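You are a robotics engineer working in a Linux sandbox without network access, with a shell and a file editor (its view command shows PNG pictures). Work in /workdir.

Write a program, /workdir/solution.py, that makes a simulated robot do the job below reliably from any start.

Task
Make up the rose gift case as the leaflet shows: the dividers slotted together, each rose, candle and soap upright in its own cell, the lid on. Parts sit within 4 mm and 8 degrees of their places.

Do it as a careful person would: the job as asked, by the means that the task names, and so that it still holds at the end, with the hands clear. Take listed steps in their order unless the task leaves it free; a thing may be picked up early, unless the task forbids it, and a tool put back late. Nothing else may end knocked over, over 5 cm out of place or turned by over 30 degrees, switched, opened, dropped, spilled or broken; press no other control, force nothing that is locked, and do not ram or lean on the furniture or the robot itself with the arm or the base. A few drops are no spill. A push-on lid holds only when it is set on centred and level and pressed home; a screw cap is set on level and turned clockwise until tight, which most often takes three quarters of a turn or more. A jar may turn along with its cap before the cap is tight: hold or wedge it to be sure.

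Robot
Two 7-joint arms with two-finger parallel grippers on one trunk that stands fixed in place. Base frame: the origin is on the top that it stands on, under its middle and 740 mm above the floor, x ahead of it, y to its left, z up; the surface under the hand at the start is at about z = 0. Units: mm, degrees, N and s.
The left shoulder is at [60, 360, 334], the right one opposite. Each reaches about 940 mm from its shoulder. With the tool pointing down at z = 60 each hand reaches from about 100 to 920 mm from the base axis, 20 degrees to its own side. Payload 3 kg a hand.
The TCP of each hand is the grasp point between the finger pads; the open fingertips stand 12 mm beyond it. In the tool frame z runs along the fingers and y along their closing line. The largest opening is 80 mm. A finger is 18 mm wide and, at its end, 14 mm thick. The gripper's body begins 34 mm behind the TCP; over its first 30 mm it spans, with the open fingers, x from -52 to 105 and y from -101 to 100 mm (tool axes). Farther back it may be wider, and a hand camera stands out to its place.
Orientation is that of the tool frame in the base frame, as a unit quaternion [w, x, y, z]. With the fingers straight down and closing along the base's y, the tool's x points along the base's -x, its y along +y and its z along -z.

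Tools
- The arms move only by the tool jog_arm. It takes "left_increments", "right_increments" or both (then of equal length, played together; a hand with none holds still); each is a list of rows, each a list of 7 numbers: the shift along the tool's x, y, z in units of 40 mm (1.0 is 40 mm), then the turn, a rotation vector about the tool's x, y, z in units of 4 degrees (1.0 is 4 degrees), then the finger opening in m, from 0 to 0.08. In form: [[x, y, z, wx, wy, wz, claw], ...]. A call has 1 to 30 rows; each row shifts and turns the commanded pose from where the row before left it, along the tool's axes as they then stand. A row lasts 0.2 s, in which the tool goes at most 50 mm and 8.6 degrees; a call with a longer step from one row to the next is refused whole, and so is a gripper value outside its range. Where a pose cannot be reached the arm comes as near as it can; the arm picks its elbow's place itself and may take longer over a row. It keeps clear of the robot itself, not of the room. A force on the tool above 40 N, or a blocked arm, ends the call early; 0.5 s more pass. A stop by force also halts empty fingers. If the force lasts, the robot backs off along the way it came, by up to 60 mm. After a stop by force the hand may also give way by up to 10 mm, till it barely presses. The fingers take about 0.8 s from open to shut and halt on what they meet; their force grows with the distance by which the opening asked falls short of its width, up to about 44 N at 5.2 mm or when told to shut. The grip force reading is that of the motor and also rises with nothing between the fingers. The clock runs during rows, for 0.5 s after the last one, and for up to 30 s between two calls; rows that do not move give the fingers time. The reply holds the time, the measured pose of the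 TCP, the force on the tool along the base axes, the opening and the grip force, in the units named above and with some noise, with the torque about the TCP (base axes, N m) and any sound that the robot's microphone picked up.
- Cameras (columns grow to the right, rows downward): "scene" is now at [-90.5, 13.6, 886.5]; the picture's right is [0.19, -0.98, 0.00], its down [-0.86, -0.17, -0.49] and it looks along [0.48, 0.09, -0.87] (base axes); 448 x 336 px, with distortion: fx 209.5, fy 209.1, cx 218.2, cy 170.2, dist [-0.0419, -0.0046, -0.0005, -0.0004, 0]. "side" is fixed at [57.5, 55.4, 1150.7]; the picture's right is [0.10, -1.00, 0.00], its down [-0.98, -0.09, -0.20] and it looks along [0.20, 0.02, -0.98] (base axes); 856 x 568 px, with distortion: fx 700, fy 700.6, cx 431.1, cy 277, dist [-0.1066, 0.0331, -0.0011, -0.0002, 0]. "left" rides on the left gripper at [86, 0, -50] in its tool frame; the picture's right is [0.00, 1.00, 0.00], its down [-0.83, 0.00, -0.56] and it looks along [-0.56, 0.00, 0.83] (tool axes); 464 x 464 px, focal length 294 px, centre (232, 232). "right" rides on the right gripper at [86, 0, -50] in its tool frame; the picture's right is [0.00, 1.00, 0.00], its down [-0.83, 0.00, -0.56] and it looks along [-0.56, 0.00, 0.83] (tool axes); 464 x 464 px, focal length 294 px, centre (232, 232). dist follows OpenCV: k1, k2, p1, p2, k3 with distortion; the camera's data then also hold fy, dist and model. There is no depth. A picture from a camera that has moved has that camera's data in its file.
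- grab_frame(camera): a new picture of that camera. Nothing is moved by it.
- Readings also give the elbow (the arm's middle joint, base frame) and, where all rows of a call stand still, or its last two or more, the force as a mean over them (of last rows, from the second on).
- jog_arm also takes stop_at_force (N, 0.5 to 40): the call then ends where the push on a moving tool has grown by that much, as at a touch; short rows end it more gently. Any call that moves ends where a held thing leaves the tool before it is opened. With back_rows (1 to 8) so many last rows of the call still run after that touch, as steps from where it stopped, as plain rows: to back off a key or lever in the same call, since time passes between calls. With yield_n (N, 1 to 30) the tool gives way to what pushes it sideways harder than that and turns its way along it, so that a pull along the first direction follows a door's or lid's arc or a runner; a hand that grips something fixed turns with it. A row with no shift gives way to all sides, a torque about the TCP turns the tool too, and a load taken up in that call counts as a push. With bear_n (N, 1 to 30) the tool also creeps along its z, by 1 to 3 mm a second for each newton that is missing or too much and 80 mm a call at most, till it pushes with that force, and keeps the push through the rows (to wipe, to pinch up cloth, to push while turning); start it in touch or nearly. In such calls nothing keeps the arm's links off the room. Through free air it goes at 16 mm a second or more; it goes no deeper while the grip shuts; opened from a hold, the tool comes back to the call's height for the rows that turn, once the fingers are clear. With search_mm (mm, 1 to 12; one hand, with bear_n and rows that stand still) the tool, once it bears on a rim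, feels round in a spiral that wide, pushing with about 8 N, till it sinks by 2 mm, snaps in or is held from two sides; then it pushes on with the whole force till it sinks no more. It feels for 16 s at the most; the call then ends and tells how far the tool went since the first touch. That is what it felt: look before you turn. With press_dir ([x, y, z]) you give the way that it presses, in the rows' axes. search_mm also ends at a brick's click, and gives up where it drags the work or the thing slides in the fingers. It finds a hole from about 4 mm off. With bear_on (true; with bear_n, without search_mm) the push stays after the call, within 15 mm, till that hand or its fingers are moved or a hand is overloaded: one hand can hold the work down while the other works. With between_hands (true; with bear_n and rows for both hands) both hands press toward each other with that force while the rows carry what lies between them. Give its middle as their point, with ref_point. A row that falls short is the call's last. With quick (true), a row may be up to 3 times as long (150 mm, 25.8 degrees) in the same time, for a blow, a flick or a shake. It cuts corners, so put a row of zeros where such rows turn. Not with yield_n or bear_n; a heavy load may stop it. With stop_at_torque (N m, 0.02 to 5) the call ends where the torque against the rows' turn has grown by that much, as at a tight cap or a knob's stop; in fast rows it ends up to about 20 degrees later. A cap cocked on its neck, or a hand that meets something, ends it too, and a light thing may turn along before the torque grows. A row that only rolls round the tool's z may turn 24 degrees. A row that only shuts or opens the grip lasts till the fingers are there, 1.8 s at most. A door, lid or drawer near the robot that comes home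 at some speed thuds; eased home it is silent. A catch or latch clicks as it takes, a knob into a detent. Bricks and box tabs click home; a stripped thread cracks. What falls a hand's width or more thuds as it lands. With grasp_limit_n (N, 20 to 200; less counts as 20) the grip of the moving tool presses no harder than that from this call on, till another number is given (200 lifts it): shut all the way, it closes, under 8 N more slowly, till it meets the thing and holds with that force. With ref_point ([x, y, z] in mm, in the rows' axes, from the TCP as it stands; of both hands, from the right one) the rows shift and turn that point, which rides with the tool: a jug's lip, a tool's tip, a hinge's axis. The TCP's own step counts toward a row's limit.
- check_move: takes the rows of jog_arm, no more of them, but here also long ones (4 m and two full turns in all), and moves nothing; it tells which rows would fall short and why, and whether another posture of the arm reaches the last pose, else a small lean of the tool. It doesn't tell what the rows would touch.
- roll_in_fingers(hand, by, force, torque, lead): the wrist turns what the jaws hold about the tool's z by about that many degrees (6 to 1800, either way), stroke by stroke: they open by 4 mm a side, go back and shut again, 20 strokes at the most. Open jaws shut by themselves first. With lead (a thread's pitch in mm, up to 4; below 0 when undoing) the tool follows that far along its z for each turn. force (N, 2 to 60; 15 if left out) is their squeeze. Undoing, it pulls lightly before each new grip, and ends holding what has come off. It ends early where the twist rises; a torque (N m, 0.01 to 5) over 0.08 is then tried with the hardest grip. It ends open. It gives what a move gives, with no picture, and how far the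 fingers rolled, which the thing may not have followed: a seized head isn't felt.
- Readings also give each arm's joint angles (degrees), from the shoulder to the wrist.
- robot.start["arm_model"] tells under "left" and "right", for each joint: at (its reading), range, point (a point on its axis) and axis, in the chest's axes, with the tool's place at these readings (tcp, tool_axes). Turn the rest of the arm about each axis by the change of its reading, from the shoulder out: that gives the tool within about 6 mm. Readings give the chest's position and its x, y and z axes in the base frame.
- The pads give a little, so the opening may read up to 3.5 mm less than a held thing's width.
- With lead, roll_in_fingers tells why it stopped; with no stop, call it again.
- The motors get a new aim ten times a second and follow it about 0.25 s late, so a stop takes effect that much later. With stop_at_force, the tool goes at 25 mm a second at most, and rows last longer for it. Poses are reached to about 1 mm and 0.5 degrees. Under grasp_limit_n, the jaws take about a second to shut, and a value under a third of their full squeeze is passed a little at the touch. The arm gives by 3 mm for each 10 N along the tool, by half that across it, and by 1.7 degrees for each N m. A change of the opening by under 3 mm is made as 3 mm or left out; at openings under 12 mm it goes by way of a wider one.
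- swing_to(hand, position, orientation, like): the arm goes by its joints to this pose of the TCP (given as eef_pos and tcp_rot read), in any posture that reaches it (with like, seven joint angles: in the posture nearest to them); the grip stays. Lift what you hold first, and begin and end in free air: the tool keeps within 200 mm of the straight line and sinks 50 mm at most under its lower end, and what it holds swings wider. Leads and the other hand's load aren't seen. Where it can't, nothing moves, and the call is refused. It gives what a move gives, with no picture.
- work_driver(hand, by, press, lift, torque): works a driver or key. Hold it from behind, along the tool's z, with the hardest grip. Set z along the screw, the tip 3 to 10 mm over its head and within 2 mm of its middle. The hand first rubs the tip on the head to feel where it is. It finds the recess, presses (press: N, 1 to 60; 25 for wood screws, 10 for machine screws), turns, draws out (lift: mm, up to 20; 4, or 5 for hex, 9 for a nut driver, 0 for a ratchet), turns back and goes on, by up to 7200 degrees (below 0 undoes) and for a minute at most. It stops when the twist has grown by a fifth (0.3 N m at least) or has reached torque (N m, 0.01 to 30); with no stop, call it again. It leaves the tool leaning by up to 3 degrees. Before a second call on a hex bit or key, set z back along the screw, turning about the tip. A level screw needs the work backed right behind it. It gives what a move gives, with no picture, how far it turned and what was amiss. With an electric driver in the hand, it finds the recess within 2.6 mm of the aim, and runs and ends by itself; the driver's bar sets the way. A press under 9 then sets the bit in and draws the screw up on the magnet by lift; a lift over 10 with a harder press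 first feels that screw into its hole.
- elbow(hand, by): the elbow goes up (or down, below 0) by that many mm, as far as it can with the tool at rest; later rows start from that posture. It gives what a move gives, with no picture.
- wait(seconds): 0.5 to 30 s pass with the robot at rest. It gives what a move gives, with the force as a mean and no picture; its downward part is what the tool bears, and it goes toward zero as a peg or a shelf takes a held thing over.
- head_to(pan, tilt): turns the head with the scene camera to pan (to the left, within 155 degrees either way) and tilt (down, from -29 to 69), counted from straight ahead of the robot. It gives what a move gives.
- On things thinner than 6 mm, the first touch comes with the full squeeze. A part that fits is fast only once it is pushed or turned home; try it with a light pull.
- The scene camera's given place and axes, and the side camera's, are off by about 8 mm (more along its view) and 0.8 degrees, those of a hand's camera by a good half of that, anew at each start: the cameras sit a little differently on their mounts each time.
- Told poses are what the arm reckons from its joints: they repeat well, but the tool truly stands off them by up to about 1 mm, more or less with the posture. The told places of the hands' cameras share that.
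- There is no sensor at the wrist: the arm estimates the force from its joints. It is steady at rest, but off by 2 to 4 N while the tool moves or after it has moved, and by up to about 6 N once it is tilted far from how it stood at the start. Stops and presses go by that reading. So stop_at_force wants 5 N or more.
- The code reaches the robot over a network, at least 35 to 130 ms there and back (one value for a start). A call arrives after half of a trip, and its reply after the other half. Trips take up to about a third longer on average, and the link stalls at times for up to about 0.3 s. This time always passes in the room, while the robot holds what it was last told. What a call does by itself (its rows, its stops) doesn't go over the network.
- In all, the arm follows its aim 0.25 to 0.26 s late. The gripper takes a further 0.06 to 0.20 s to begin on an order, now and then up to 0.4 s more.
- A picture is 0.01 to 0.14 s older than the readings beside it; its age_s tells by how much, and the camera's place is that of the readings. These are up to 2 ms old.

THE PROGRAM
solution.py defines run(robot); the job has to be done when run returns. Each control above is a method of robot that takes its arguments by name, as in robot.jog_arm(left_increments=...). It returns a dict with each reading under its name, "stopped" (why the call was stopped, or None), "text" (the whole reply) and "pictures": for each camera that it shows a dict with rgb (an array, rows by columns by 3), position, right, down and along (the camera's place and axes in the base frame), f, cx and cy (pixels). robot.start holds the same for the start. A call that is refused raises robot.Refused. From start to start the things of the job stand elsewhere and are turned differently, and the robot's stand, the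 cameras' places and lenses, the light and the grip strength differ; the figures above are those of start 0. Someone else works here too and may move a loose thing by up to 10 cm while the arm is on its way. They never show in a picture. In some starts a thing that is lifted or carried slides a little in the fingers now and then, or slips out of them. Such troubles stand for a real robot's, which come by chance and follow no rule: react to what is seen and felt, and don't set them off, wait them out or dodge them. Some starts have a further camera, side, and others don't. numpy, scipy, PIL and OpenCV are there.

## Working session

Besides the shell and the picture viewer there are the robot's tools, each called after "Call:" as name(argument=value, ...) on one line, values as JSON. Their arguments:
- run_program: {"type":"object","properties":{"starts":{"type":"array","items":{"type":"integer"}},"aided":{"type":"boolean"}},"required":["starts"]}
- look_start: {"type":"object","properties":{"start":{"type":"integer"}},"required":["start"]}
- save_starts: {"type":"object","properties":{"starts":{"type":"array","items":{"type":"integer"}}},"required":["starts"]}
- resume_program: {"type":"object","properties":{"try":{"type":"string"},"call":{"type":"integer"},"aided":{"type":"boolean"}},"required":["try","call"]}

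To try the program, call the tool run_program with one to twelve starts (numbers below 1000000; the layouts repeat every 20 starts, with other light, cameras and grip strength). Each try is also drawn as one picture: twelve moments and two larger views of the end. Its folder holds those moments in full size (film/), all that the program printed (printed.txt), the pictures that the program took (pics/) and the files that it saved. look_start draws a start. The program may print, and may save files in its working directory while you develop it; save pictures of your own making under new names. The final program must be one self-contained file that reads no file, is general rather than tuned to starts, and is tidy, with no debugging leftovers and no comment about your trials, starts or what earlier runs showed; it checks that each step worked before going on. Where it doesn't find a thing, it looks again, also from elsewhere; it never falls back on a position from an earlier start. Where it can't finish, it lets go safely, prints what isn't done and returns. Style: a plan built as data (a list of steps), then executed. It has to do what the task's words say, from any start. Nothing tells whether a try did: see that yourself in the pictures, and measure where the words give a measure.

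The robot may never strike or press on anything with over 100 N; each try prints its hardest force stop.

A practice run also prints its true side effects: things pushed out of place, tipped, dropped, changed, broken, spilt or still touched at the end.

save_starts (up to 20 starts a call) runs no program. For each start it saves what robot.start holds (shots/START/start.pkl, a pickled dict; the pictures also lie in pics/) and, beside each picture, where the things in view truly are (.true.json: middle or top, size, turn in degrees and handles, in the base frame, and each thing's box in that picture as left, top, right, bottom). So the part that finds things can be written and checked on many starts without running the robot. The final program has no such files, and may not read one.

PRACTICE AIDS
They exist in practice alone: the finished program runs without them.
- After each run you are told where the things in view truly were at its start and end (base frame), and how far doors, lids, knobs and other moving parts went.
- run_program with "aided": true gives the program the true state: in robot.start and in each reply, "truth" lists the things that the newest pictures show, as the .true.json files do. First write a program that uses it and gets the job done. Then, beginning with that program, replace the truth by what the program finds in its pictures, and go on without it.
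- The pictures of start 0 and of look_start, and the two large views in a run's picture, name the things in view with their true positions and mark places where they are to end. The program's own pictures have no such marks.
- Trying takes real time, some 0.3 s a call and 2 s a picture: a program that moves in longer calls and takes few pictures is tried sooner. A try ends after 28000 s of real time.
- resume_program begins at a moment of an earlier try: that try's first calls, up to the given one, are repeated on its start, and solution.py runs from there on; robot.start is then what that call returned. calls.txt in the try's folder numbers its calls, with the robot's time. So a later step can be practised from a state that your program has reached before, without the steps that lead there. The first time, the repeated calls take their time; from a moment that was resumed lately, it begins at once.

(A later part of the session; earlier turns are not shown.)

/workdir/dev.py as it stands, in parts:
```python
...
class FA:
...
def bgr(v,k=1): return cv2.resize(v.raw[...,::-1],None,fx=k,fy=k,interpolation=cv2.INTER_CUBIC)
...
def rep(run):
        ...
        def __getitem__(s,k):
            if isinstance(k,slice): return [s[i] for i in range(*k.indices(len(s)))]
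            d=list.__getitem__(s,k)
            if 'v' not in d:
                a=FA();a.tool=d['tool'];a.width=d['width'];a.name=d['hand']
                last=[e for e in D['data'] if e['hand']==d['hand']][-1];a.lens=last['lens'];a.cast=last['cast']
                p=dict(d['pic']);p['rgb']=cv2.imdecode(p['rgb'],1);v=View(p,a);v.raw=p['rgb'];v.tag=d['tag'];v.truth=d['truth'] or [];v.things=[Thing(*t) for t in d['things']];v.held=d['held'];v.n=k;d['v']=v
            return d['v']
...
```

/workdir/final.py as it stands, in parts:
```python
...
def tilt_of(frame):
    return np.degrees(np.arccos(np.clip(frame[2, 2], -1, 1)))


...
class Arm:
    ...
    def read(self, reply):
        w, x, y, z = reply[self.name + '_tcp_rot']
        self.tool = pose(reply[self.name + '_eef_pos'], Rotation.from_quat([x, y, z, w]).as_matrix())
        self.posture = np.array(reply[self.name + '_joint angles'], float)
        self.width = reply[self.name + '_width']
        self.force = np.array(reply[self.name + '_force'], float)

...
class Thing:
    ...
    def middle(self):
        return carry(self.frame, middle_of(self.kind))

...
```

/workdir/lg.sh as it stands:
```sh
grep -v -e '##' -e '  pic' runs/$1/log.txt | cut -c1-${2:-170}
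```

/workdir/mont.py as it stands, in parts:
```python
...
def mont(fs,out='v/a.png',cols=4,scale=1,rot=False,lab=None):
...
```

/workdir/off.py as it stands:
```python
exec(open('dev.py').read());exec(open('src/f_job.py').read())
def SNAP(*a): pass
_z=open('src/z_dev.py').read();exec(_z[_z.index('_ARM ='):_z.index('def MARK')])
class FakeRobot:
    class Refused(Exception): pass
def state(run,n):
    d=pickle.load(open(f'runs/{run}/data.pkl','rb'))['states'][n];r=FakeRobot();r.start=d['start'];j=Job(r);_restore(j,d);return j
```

```bash
cd /workdir; for s in 24 26 27 32 20; do echo "######## $s"; sh lg.sh 026_start$s 170 | grep -B7 -A9 "TROUBLE" | grep -v "^case\|^--\|fell short" | tail -n +1 | head -75; done | cut -c1-170 | head -230
```

```text
######## 24
offset 0.56
===== short divider at (0.5, 0)
  state 4 call 196 
found [('short divider', 264.0, -326.0, 21.0, 0), ('short divider', 224.0, -328.0, 21.0, 0), ('red rose', 356.0, -204.0, 27.0, 14), ('red rose', 382.0, -395.0, 28.0, 0), 
choose 120 [('r', 15), ('r', 15), ('r', 12), ('l', 79), ('l', 79), ('l', 73)]
hold left short divider [ 264.2 -326.5   21. ] [12. -0. 24.] 180.0 -0.0 [ 69.2  44.5   4.8  88.8  -4.6  46.9 -11.2]
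divider [-0.   0.2  0. ] 68 68 -0.9
TROUBLE the fingers met something on their way to the short divider 
===== short divider at (0.5, 0)
  state 5 call 213 
fallen? short divider 0.72 [ 263.7 -327.7   19.6] 3.06
fallen! short divider 0.68 [ 263.3 -327.3   20.4] 2.26 0.0
===== short divider at (0.5, 0)
  state 6 call 240 
found [('short divider', 225.0, -329.0, 21.0, 0), ('short divider', 264.0, -326.0, 21.0, 0), ('red rose', 354.0, -204.0, 28.0, 0), ('red rose', 383.0, -395.0, 28.0, 0), (
choose 116 [('r', 19), ('r', 13), ('r', 4), ('l', 34), ('l', 81), ('l', 74)]
hold left short divider [ 264.5 -326.5   21. ] [66. -0. 24.] 180.0 -0.0 [ 73.5  36.3  -1.6 103.6   1.4  40.1 -15.9]
round (array([-0. ,  0.3, -0.3]), np.float64(0.48199744083770657), np.float32(0.995248))
gripped 39.5
lowered [0.  0.6 0.2] [-0.2  0.2  0. ]
in cell soap [2.4 1.6] 0.71 1.0
offset 2.88
TROUBLE the soap is off its place 
===== soap at (0, -1)
  state 13 call 496 
choose 36 [('r', 81), ('r', 80), ('r', 78), ('l', 22), ('l', 19), ('l', 18)]
hold right soap [364.5  32.7  25.5] [ 0.  0. 39.] 180.0 47.06 [ 65.5  15.5 -12.5 138.1   7.3  26.9  17. ]
gripped 39.5
put down at [ 414.8 -275.1   47.6] 179.64
left 0.7
===== soap at (0, -1)
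  state 14 call 514 
######## 26
  state 8 call 338 
found [('red rose', 341.0, -321.0, 26.0, 14), ('red rose', 400.0, -305.0, 28.0, 0), ('red rose', 427.0, -243.0, 28.0, 0), ('white rose', 477.0, -340.0, 28.0, 12)]
close rating 0.79
closely [ 477.4 -341.4   28. ] 0.0 [0. 0. 1.]
choose 72 [('r', 119), ('r', 119), ('r', 118), ('l', 88), ('l', 87), ('l', 87)]
hold right white rose [ 477.4 -341.4   28. ] [ 0.  0. 39.] 180.0 120.0 [  0.    5.4   2.4 153.   -0.6  21.6  63. ]
round (array([ 0.1,  0.1, -0.6]), np.float64(1.1962768191548552), np.float32(0.353263))
TROUBLE the white rose is not where it was 
===== white rose at (0, 0)
  state 9 call 358 
===== white rose at (0, 0)
  state 10 call 365 
found [('red rose', 341.0, -322.0, 27.0, 14), ('red rose', 399.0, -306.0, 28.0, 0), ('red rose', 400.0, -147.0, 24.0, 12), ('red rose', 426.0, -243.0, 28.0, 0), ('white r
close rating 0.68
closely [ 464.7 -313.1   28. ] 0.0 [0. 0. 1.]
choose 72 [('r', 114), ('r', 112), ('r', 111), ('l', 107), ('l', 104), ('l', 101)]
hold right white rose [ 464.7 -313.1   28. ] [ 0.  0. 39.] 180.0 135.0 [ 11.3   4.2  -4.5 154.9   0.9  21.   51. ]
offset 0.4
===== red rose at (1, 1)
  state 11 call 407 
found [('red rose', 343.0, -322.0, 28.0, 0), ('red rose', 399.0, -306.0, 28.0, 0), ('red rose', 427.0, -244.0, 28.0, 0), ('red rose', 401.0, -148.0, 20.0, 0)]
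choose 252 [('r', 108), ('r', 108), ('r', 108), ('l', 99), ('l', 98), ('l', 98)]
hold right red rose [ 401.  -147.8   20. ] [ 0.  0. 39.] 180.0 -135.0 [ 28.4   5.    3.3 155.8  -0.9  19.2 -12.5]
round (array([ 0.5, -0.8,  7.3]), np.float64(1.1330775817526675), np.float32(0.98622274))
TROUBLE the red rose is not where it was 
===== red rose at (1, 1)
  state 12 call 420 
===== red rose at (1, 1)
  state 13 call 428 
found [('red rose', 343.0, -322.0, 28.0, 0), ('red rose', 400.0, -305.0, 28.0, 0), ('red rose', 402.0, -146.0, 25.0, 15), ('red rose', 426.0, -243.0, 28.0, 0)]
close rating 0.86
closely [ 342.9 -322.    28. ] 0.0 [0. 0. 1.]
choose 54 [('r', 46), ('r', 42), ('r', 29), ('l', 103), ('l', 98), ('l', 99)]
hold left red rose [ 342.9 -322.    28. ] [ 0.  0. 39.] 180.0 60.0 [ 65.2  49.2   3.   77.6  -2.9  53.2 -51.1]
round (array([ 0.7, -0.1, -0.6]), np.float64(0.8905210983582901), np.float32(0.97931033))
gripped 39.3
lowered [ 0.5 -1.   1. ] [ 0.8 -0.4  0. ]
in cell red rose [ 0.  -2.8] 0.68 0.88
offset 2.8
TROUBLE the red rose is off its place 
===== red rose at (1, 1)
  state 14 call 468 
choose 12 [('r', 7), ('r', 0), ('r', -2), ('l', 104), ('l', 89), ('l', 91)]
hold left red rose [249.1   3.   25.5] [ 0.  0. 39.] 180.0 -55.61 [ 67.4   4.2  -5.1 155.5   1.1  20.3   1.3]
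gripped 39.9
put down at [ 339.9 -225.3   47.2] 179.64
left 1.6
===== red rose at (1, 1)
  state 15 call 485 
found [('red rose', 399.0, -306.0, 28.0, 0), ('red rose', 401.0, -149.0, 28.0, 0)]
close rating 0.86
closely [ 399.  -305.2   28. ] 0.0 [0. 0. 1.]
choose 72 [('r', 85), ('r', 85), ('r', 85), ('l', 100), ('l', 100), ('l', 100)]
hold left red rose [ 399.  -305.2   28. ] [ 0.  0. 39.] 180.0 120.0 [61.5 50.9  2.1 74.4 -2.  54.6  4. ]
round (array([0.2, 0.4, 0.1]), np.float64(0.8254245158961031), np.float32(0.9764706))
gripped 39.4
TROUBLE the left arm stopped in row 3 (left hand): the held thing left the tool; the commanded pose is now the measured one 
===== red rose at (-1, 1)
  state 18 call 600 
===== red rose at (-1, 1)
  state 19 call 607 
found [('red rose', 394.0, -280.0, 28.0, 0), ('red rose', 402.0, -148.0, 28.0, 0)]
close rating 0.8
closely [ 393.3 -279.9   28. ] 0.0 [0. 0. 1.]
choose 72 [('r', 73), ('r', 71), ('r', 69), ('l', 107), ('l', 107), ('l', 106)]
hold left red rose [ 393.3 -279.9   28. ] [ 0.  0. 39.] 180.0 60.0 [ 60.2  45.9   2.8  83.6  -2.6  50.5 -56.1]
######## 27
===== long divider at (0, -0.5)
  state 1 call 96 
found [('long divider', 207.0, 244.0, 21.0, 0)]
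choose 16 [('r', 118), ('r', 116), ('r', 108), ('l', 36), ('l', 33), ('l', 27)]
hold right long divider [207.1 243.5  21. ] [-45.   0.  28.] 180.0 180.0 [ 64.4  26.5  10.3 121.1  -8.5  33.  -12.4]
divider [-0.  -0.2  0. ] 46 48 -1.9
gripped 2.0
TROUBLE the right arm stopped in row 4 (right hand): the held thing left the tool; the commanded pose is now the measured one 
===== long divider at (0, -0.5)
  state 2 call 114 
fallen? long divider 0.77 [207.5 236.7  31.7] 7.36
fallen! long divider 0.72 [207.2 236.6  27. ] 5.98 0.06
===== long divider at (0, -0.5)
  state 3 call 135 
choose 156 [('r', 111), ('r', 114), ('r', 106), ('l', 36), ('l', 36), ('l', 36)]
hold right long divider [207.2 236.6  27. ] [-60.   -0.3  28. ] 177.5 180.0 [ 34.   28.7  38.5 127.1 -37.7  31.    8.5]
gripped 2.0
===== soap at (0, -1)
  state 10 call 380 
found [('red rose', 382.0, -400.0, 28.0, 0), ('red rose', 309.0, -347.0, 28.0, 0), ('red rose', 393.0, -269.0, 28.0, 0), ('red rose', 397.0, -205.0, 28.0, 0), ('soap', 46
choose 105 [('r', 153), ('r', 153), ('r', 153), ('l', 142), ('l', 143), ('l', 143)]
hold right soap [ 468.2 -284.2   28. ] [ 0.   0.  33.5] 180.0 -60.0 [  13.     6.1   -2.4  153.4    0.7   20.5 -110. ]
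round (array([ 0.1, -0.2, -1. ]), np.float64(0.5288328490755534), np.float32(0.98627))
gripped 0.0
TROUBLE the fingers did not shut on the soap 
===== soap at (0, -1)
  state 11 call 401 
===== soap at (0, -1)
  state 12 call 408 
found [('red rose', 310.0, -346.0, 28.0, 0), ('red rose', 397.0, -203.0, 28.0, 0), ('red rose', 383.0, -399.0, 28.0, 0), ('red rose', 394.0, -269.0, 28.0, 0), ('soap', 41
choose 62 [('r', 138), ('r', 138), ('r', 136), ('l', 135), ('l', 132), ('l', 133)]
hold right soap [ 411.  -325.5   28. ] [ 0.  0. 35.] 170.0 150.0 [ 20.1   0.8 -15.9 158.   11.7  30.   23.6]
round (array([ 0.1, -0.2,  2.4]), np.float64(0.45613183252567957), np.float32(0.9971294))
gripped 40.2
offset 0.4
lid [386.8 252.4   7.4] 0.34 702 736
found [('lid', 387.0, 252.0, 7.0, 0)]
choose 8 [('r', 104), ('r', 102), ('r', 101), ('l', 84), ('l', 86), ('l', 80)]
hold right lid [386.8 252.4   7.4] [ 0.   0.  71.5] 180.0 135.0 [62.1 37.8 -0.2 92.8 -0.1 49.1 14. ]
lid [0.1 0.1 0.1 0.1 0.2 0. ] [0.9 1.  0.9] [368 368 271]
gripped 21.4
TROUBLE the right arm stopped in row 4 (right hand): the held thing left the tool; the commanded pose is now the measured one 
===== lid
  state 19 call 663 
lid [387.7 250.9   7.2] 0.61 537 690
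===== lid
  state 20 call 669 
in cell candle [ 0.8 -0.4] 0.72 1.0
offset 0.89
######## 32
offset 1.65
===== white rose at (0, 0)
  state 8 call 348 
found [('red rose', 336.0, -393.0, 28.0, 0), ('red rose', 402.0, -408.0, 28.0, 0), ('red rose', 402.0, -329.0, 28.0, 0), ('white rose', 481.0, -432.0, 28.0, 0)]
choose 72 [('r', 110), ('r', 110), ('r', 110)]
hold right white rose [ 481.5 -431.7   28. ] [ 0.  0. 39.] 180.0 165.0 [ -7.4   6.6  -2.2 151.2   0.7  22.2   4.8]
round (array([ 0. , -0. , -0.4]), np.float64(0.784823866452169), np.float32(0.0))
TROUBLE the white rose is not where it was 
===== white rose at (0, 0)
  state 9 call 361 
===== white rose at (0, 0)
  state 10 call 369 
found [('red rose', 336.0, -393.0, 28.0, 0), ('red rose', 402.0, -329.0, 28.0, 0), ('red rose', 401.0, -408.0, 28.0, 0), ('red rose', 401.0, -249.0, 28.0, 12), ('white ro
close rating 0.76
closely [ 460.8 -360.9   28. ] 0.0 [0. 0. 1.]
choose 72 [('r', 109), ('r', 107), ('r', 107), ('l', 93), ('l', 90), ('l', 90)]
hold right white rose [ 460.8 -360.9   28. ] [ 0.  0. 39.] 180.0 135.0 [  1.4   3.4  -1.5 156.1   0.2  20.5  44.7]
######## 20
===== long divider at (0, 0.5)
  state 0 call 63 
lid [442.9 487.6   7.8] 3.81 432 478
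found [('lid', 443.0, 488.0, 8.0, 4), ('long divider', 269.0, 425.0, 21.0, 0), ('long divider', 229.0, 426.0, 21.0, 0)]
choose 91 [('r', 60), ('r', 53), ('r', 51), ('l', 10), ('l', 4), ('l', 21)]
hold right long divider [269.4 424.5  21. ] [-45.    0.   23.7] 168.0 180.0 [ 43.4  59.3  40.5  80.8 -44.9  43.8   9.2]
divider [-0.   1.4  0.1] 90 90 -0.7
===== long divider at (0, 0.5)
  state 1 call 79 
fallen? long divider 0.71 [268.1 424.   22.6] 1.18
fallen! long divider 0.67 [268.3 424.7  23.8] 2.28 -0.01
===== long divider at (0, 0.5)
  state 2 call 100 
lid [442.3 489.4   7.8] 3.5 421 518
found [('lid', 442.0, 489.0, 8.0, 4), ('long divider', 269.0, 426.0, 21.0, 0), ('long divider', 229.0, 426.0, 21.0, 0)]
choose 91 [('r', 46), ('r', 41), ('r', 40), ('l', 14), ('l', 33), ('l', 10)]
hold right long divider [269.  425.5  21. ] [-45.    0.   23.7] 168.0 180.0 [ 43.1  59.8  41.3  80.5 -45.7  44.3   9.3]
divider [ 0.   0.8 -0.2] 87 90 -1.5
===== long divider at (0, 0.5)
  state 3 call 125 
fallen? long divider 0.61 [270.  423.7  21. ] 6.19
fallen! long divider 0.67 [268.1 424.6  23.8] 2.27 0.01
===== long divider at (0, 0.5)
  state 4 call 147 
lid [442.1 489.3   7.9] 3.5 400 520
found [('lid', 442.0, 489.0, 8.0, 4), ('long divider', 269.0, 424.0, 21.0, 0), ('long divider', 229.0, 426.0, 21.0, 0)]
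choose 91 [('r', 64), ('r', 50), ('r', 47), ('l', 8), ('l', 2), ('l', 20)]
hold right long divider [268.7 423.6  21. ] [-45.    0.   23.7] 168.0 180.0 [ 43.1  59.2  40.8  81.2 -45.2  43.8   9.2]
divider [ 0.   0.7 -0.2] 90 90 0.5
===== long divider at (0, 0.5)
  state 5 call 177 
TROUBLE the right hand cannot look at [248. 435.   0.] 
===== long divider at (0, 0.5)
  state 6 call 187 
lid [442.3 489.4   7.5] 3.44 406 519
found [('lid', 442.0, 489.0, 8.0, 3), ('long divider', 269.0, 426.0, 21.0, 0), ('long divider', 229.0, 426.0, 21.0, 0)]
choose 93 [('r', 53), ('r', 54), ('r', 52), ('l', 22), ('l', -4), ('l', -4)]
hold right long divider [268.8 425.6  21. ] [-45.    0.   27.7] 168.0 180.0 [ 35.5  67.4  55.1  79.1 -61.2  51.9  14.6]
divider [ 0.   0.6 -0.2] 88 90 -1.5
===== long divider at (0, 0.5)
  state 7 call 213 
fallen? long divider 0.61 [270.8 423.7  22.5] 16.58
fallen! long divider 0.61 [269.9 424.3  20.2] 4.67 0.02
===== long divider at (0, 0.5)
  state 8 call 235 
lid [442.3 489.3   7.3] 3.43 564 613
found [('lid', 442.0, 489.0, 7.0, 3), ('long divider', 269.0, 426.0, 21.0, 0), ('long divider', 229.0, 427.0, 21.0, 0)]
choose 90 [('r', 59), ('r', 46), ('r', 47), ('l', 20), ('l', 18), ('l', 9)]
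hold right long divider [268.8 425.6  21. ] [-45.    0.   23.7] 168.0 180.0 [ 43.1  59.8  41.4  80.5 -45.8  44.3   9.3]
divider [ 0.   0.7 -0.2] 89 90 -1.5
===== long divider at (0, 0.5)
  state 9 call 253 
fallen? long divider 0.61 [270.6 424.5  21.5] 10.34
fallen! long divider 0.61 [269.  424.4  22.8] 2.12 0.01
===== long divider at (0, 0.5)
  state 10 call 280 
lid [442.3 489.4   7.6] 3.41 531 602
found [('lid', 442.0, 489.0, 8.0, 3), ('long divider', 269.0, 426.0, 21.0, 0), ('long divider', 229.0, 427.0, 21.0, 0)]
choose 90 [('r', 47), ('r', 41), ('r', 43), ('l', 8), ('l', 29), ('l', 6)]
hold right long divider [269.  425.5  21. ] [-45.   0.  28.] 180.0 180.0 [ 42.1  77.1  64.3  60.6 -65.4  75.    9.6]
hold right long divider [269.  425.5  21. ] [-45.   0.  24.] 180.0 180.0 [ 42.1  77.7  64.6  60.5 -66.1  74.9   9.7]
```

```bash
cd /workdir; sed -n '/state 4 call 196/,/state 5 /p' runs/026_start24/log.txt | cut -c1-260; cat > t65.py <<'E'
exec(open('off.py').read())
A=rep('026_start24')
k=[n for n in range(len(A)) if list.__getitem__(A,n)['tag']=='attempt/take'][2]
v=A[k];print(k,v.tool)
for t in v.truth: print(t['name'],t['centre'],t['yaw'],t['tilt'])
for t in v.things: print(t.kind,t.middle().round(1),round(tilt_of(t.frame)))
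mont([bgr(v,2)],cols=1)
E
python3 t65.py
```

```text
  state 4 call 196 
  ## 197 swing l 291.0 [ 371.7 -310.7  208.3] [50 56 12 55 26 86 69] 0 F [-1.   0.9 -1.5] w 12.5  
  pic 36 attempt/find/look_around/pair_over
  ## 200 swing l 294.2 [ 263.5 -316.3  237.7] [64 32  9 89  6 57 84] 0 F [-1.4  1.1  0. ] w 12.5  
  pic 37 attempt/find/look_around/pair_over
found [('short divider', 264.0, -326.0, 21.0, 0), ('short divider', 224.0, -328.0, 21.0, 0), ('red rose', 356.0, -204.0, 27.0, 14), ('red rose', 382.0, -395.0, 28.0, 0), ('red rose', 302.0, -270.0, 28.0, 0), ('red rose', 311.0, -356.0, 28.0, 0), ('candle', 370
choose 120 [('r', 15), ('r', 15), ('r', 12), ('l', 79), ('l', 79), ('l', 73)]
hold left short divider [ 264.2 -326.5   21. ] [12. -0. 24.] 180.0 -0.0 [ 69.2  44.5   4.8  88.8  -4.6  46.9 -11.2]
  ## 203 jog_a l 305.7 [ 263.6 -316.3  237.7] [64 32  9 89  6 57 84] 2 F [-1.6  1.2  0. ] w 12.5  
  ## swing_to REFUSED it found no way there; nothing moved
  ## from [64. 32.  9. 89.  6. 57. 84.] [ 264. -316.  238.] to [ 69.  45.   5.  89.  -5.  47. -11.] [ 263. -314.   92.]
  ## swing_to REFUSED it found no way there; nothing moved
  ## from [64. 32.  9. 89.  6. 57. 84.] [ 264. -316.  238.] to [67. 38.  7. 89.  1. 52. 36.] [ 266. -318.  164.]
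  ## 204 swing l 307.3 [ 264.6 -318.2  200.9] [65 35  9 89  3 55 60] 0 F [-1.8  0.1  0.4] w 12.5  
  ## swing_to REFUSED it found no way there; nothing moved
  ## from [65. 35.  9. 89.  3. 55. 60.] [ 265. -318.  201.] to [ 69.  45.   5.  89.  -5.  47. -11.] [ 263. -314.   92.]
  ## swing_to REFUSED it found no way there; nothing moved
  ## from [65. 35.  9. 89.  3. 55. 60.] [ 265. -318.  201.] to [67. 40.  6. 89. -1. 51. 24.] [ 266. -318.  146.]
  ## swing_to REFUSED it found no way there; nothing moved
  ## from [65. 35.  9. 89.  3. 55. 60.] [ 265. -318.  201.] to [66. 37.  7. 89.  2. 53. 44.] [ 266. -319.  177.]
  ## 205 swing l 308.5 [ 266.2 -318.4  188.8] [66 36  8 89  2 54 52] 0 F [-0.7  1.4  0.5] w 12.5  
  ## swing_to REFUSED it found no way there; nothing moved
  ## from [66. 36.  8. 89.  2. 54. 52.] [ 266. -318.  189.] to [ 69.  45.   5.  89.  -5.  47. -11.] [ 263. -314.   92.]
  ## swing_to REFUSED it found no way there; nothing moved
  ## from [66. 36.  8. 89.  2. 54. 52.] [ 266. -318.  189.] to [67. 40.  6. 89. -1. 50. 20.] [ 266. -318.  140.]
  ## swing_to REFUSED it found no way there; nothing moved
  ## from [66. 36.  8. 89.  2. 54. 52.] [ 266. -318.  189.] to [67. 38.  7. 89.  1. 52. 36.] [ 266. -318.  164.]
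  ## swing_to REFUSED it found no way there; nothing moved
  ## from [66. 36.  8. 89.  2. 54. 52.] [ 266. -318.  189.] to [66. 37.  7. 89.  2. 53. 44.] [ 266. -319.  177.]
  ## swing_to REFUSED it found no way there; nothing moved
  ## from [66. 36.  8. 89.  2. 54. 52.] [ 266. -318.  189.] to [66. 37.  7. 89.  2. 53. 48.] [ 266. -319.  183.]
  ## 206 swing l 310.9 [ 263.6 -313.9   91.3] [ 48  50  31  88 -31  51   3] 0 F [-2.1  1.8 -0.4] w 12.5  
  pic 38 attempt/take
divider [-0.   0.2  0. ] 68 68 -0.9
  ## 210 jog_a l 313.0 [ 262.6 -315.9   89.5] [ 48  50  32  87 -31  51   3] 1 F [-2.   1.6 -0.3] w 12.5  
  ## 211 jog_a l 315.3 [ 262.2 -316.5   61.9] [ 49  53  30  86 -32  49   4] 12 F [-2.3  1.   1.2] w 12.5 stopped in row 9 (left hand): the force on the tool changed by as much as was asked; the commanded pose now lies on the row's line, as far along as the too
  ## 212 jog_a l 316.5 [ 264.3 -314.5   91.8] [ 48  50  31  87 -30  52   2] 3 F [-2.5  1.7 -0.7] w 12.5  
TROUBLE the fingers met something on their way to the short divider 
  ## 213 jog_a l 317.9 [ 264.7 -314.3  130.1] [ 47  47  33  87 -29  55   1] 4 F [-1.9  1.3 -0.7] w 12.5  
===== short divider at (0.5, 0)
  state 5 call 213 
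38 [[  -0.06    1.      0.    263.6 ]
 [   1.      0.06   -0.   -314.  ]
 [  -0.      0.     -1.     91.6 ]
 [   0.      0.      0.      1.  ]]
gift case [352.0, -18.0, 16.0] 163.0 0
long divider [359.0, 8.0, 18.0] 163.0 0
short divider [224.0, -329.0, 21.0] -87.0 0
long divider [344.0, -44.0, 18.0] -17.0 0
short divider [264.0, -327.0, 21.0] -87.0 0
votive candle [291.0, -193.0, 25.0] -172.0 19
votive candle [371.0, -258.0, 28.0] -83.0 0
rose bloom [310.0, -356.0, 29.0] 31.0 0
rose bloom [354.0, -204.0, 29.0] 3.0 0
rose bloom [292.0, -298.0, 29.0] -1.0 0
rose bloom [382.0, -395.0, 29.0] -87.0 0
round soap [453.0, -246.0, 27.0] -170.0 0
round soap [524.0, -410.0, 23.0] 20.0 17
rose bloom [450.0, -422.0, 29.0] -120.0 0
clear case lid [443.0, 273.0, 47.0] -144.0 3
gift case trimmings board [354.0, -323.0, 9.0] -87.0 0
case [352.5 -18.1   0. ] 0
leaflet [522. -40.   0.] 0
soap [ 452.2 -245.9   28. ] 0
soap [ 523.3 -410.5   24.3] 14
lid [440.5 273.6   6.5] 3
holder [245.6 335.4   8. ] 0
long divider [346.  -45.   18.4] 0
holder [206.7 341.8   8. ] 0
long divider [360.3   7.7  18.4] 0
short divider [ 264.2 -326.5   21. ] 0
short divider [ 224.5 -327.5   21. ] 0
red rose [ 355.8 -203.9   27.4] 14
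red rose [ 382.5 -394.9   28. ] 0
red rose [ 301.9 -269.7   28. ] 0
red rose [ 310.7 -356.3   28. ] 0
candle [ 370. -258.   28.] 0
white rose [ 450.  -421.1   28. ] 0
candle [ 291.1 -192.9   26.1] 17
```

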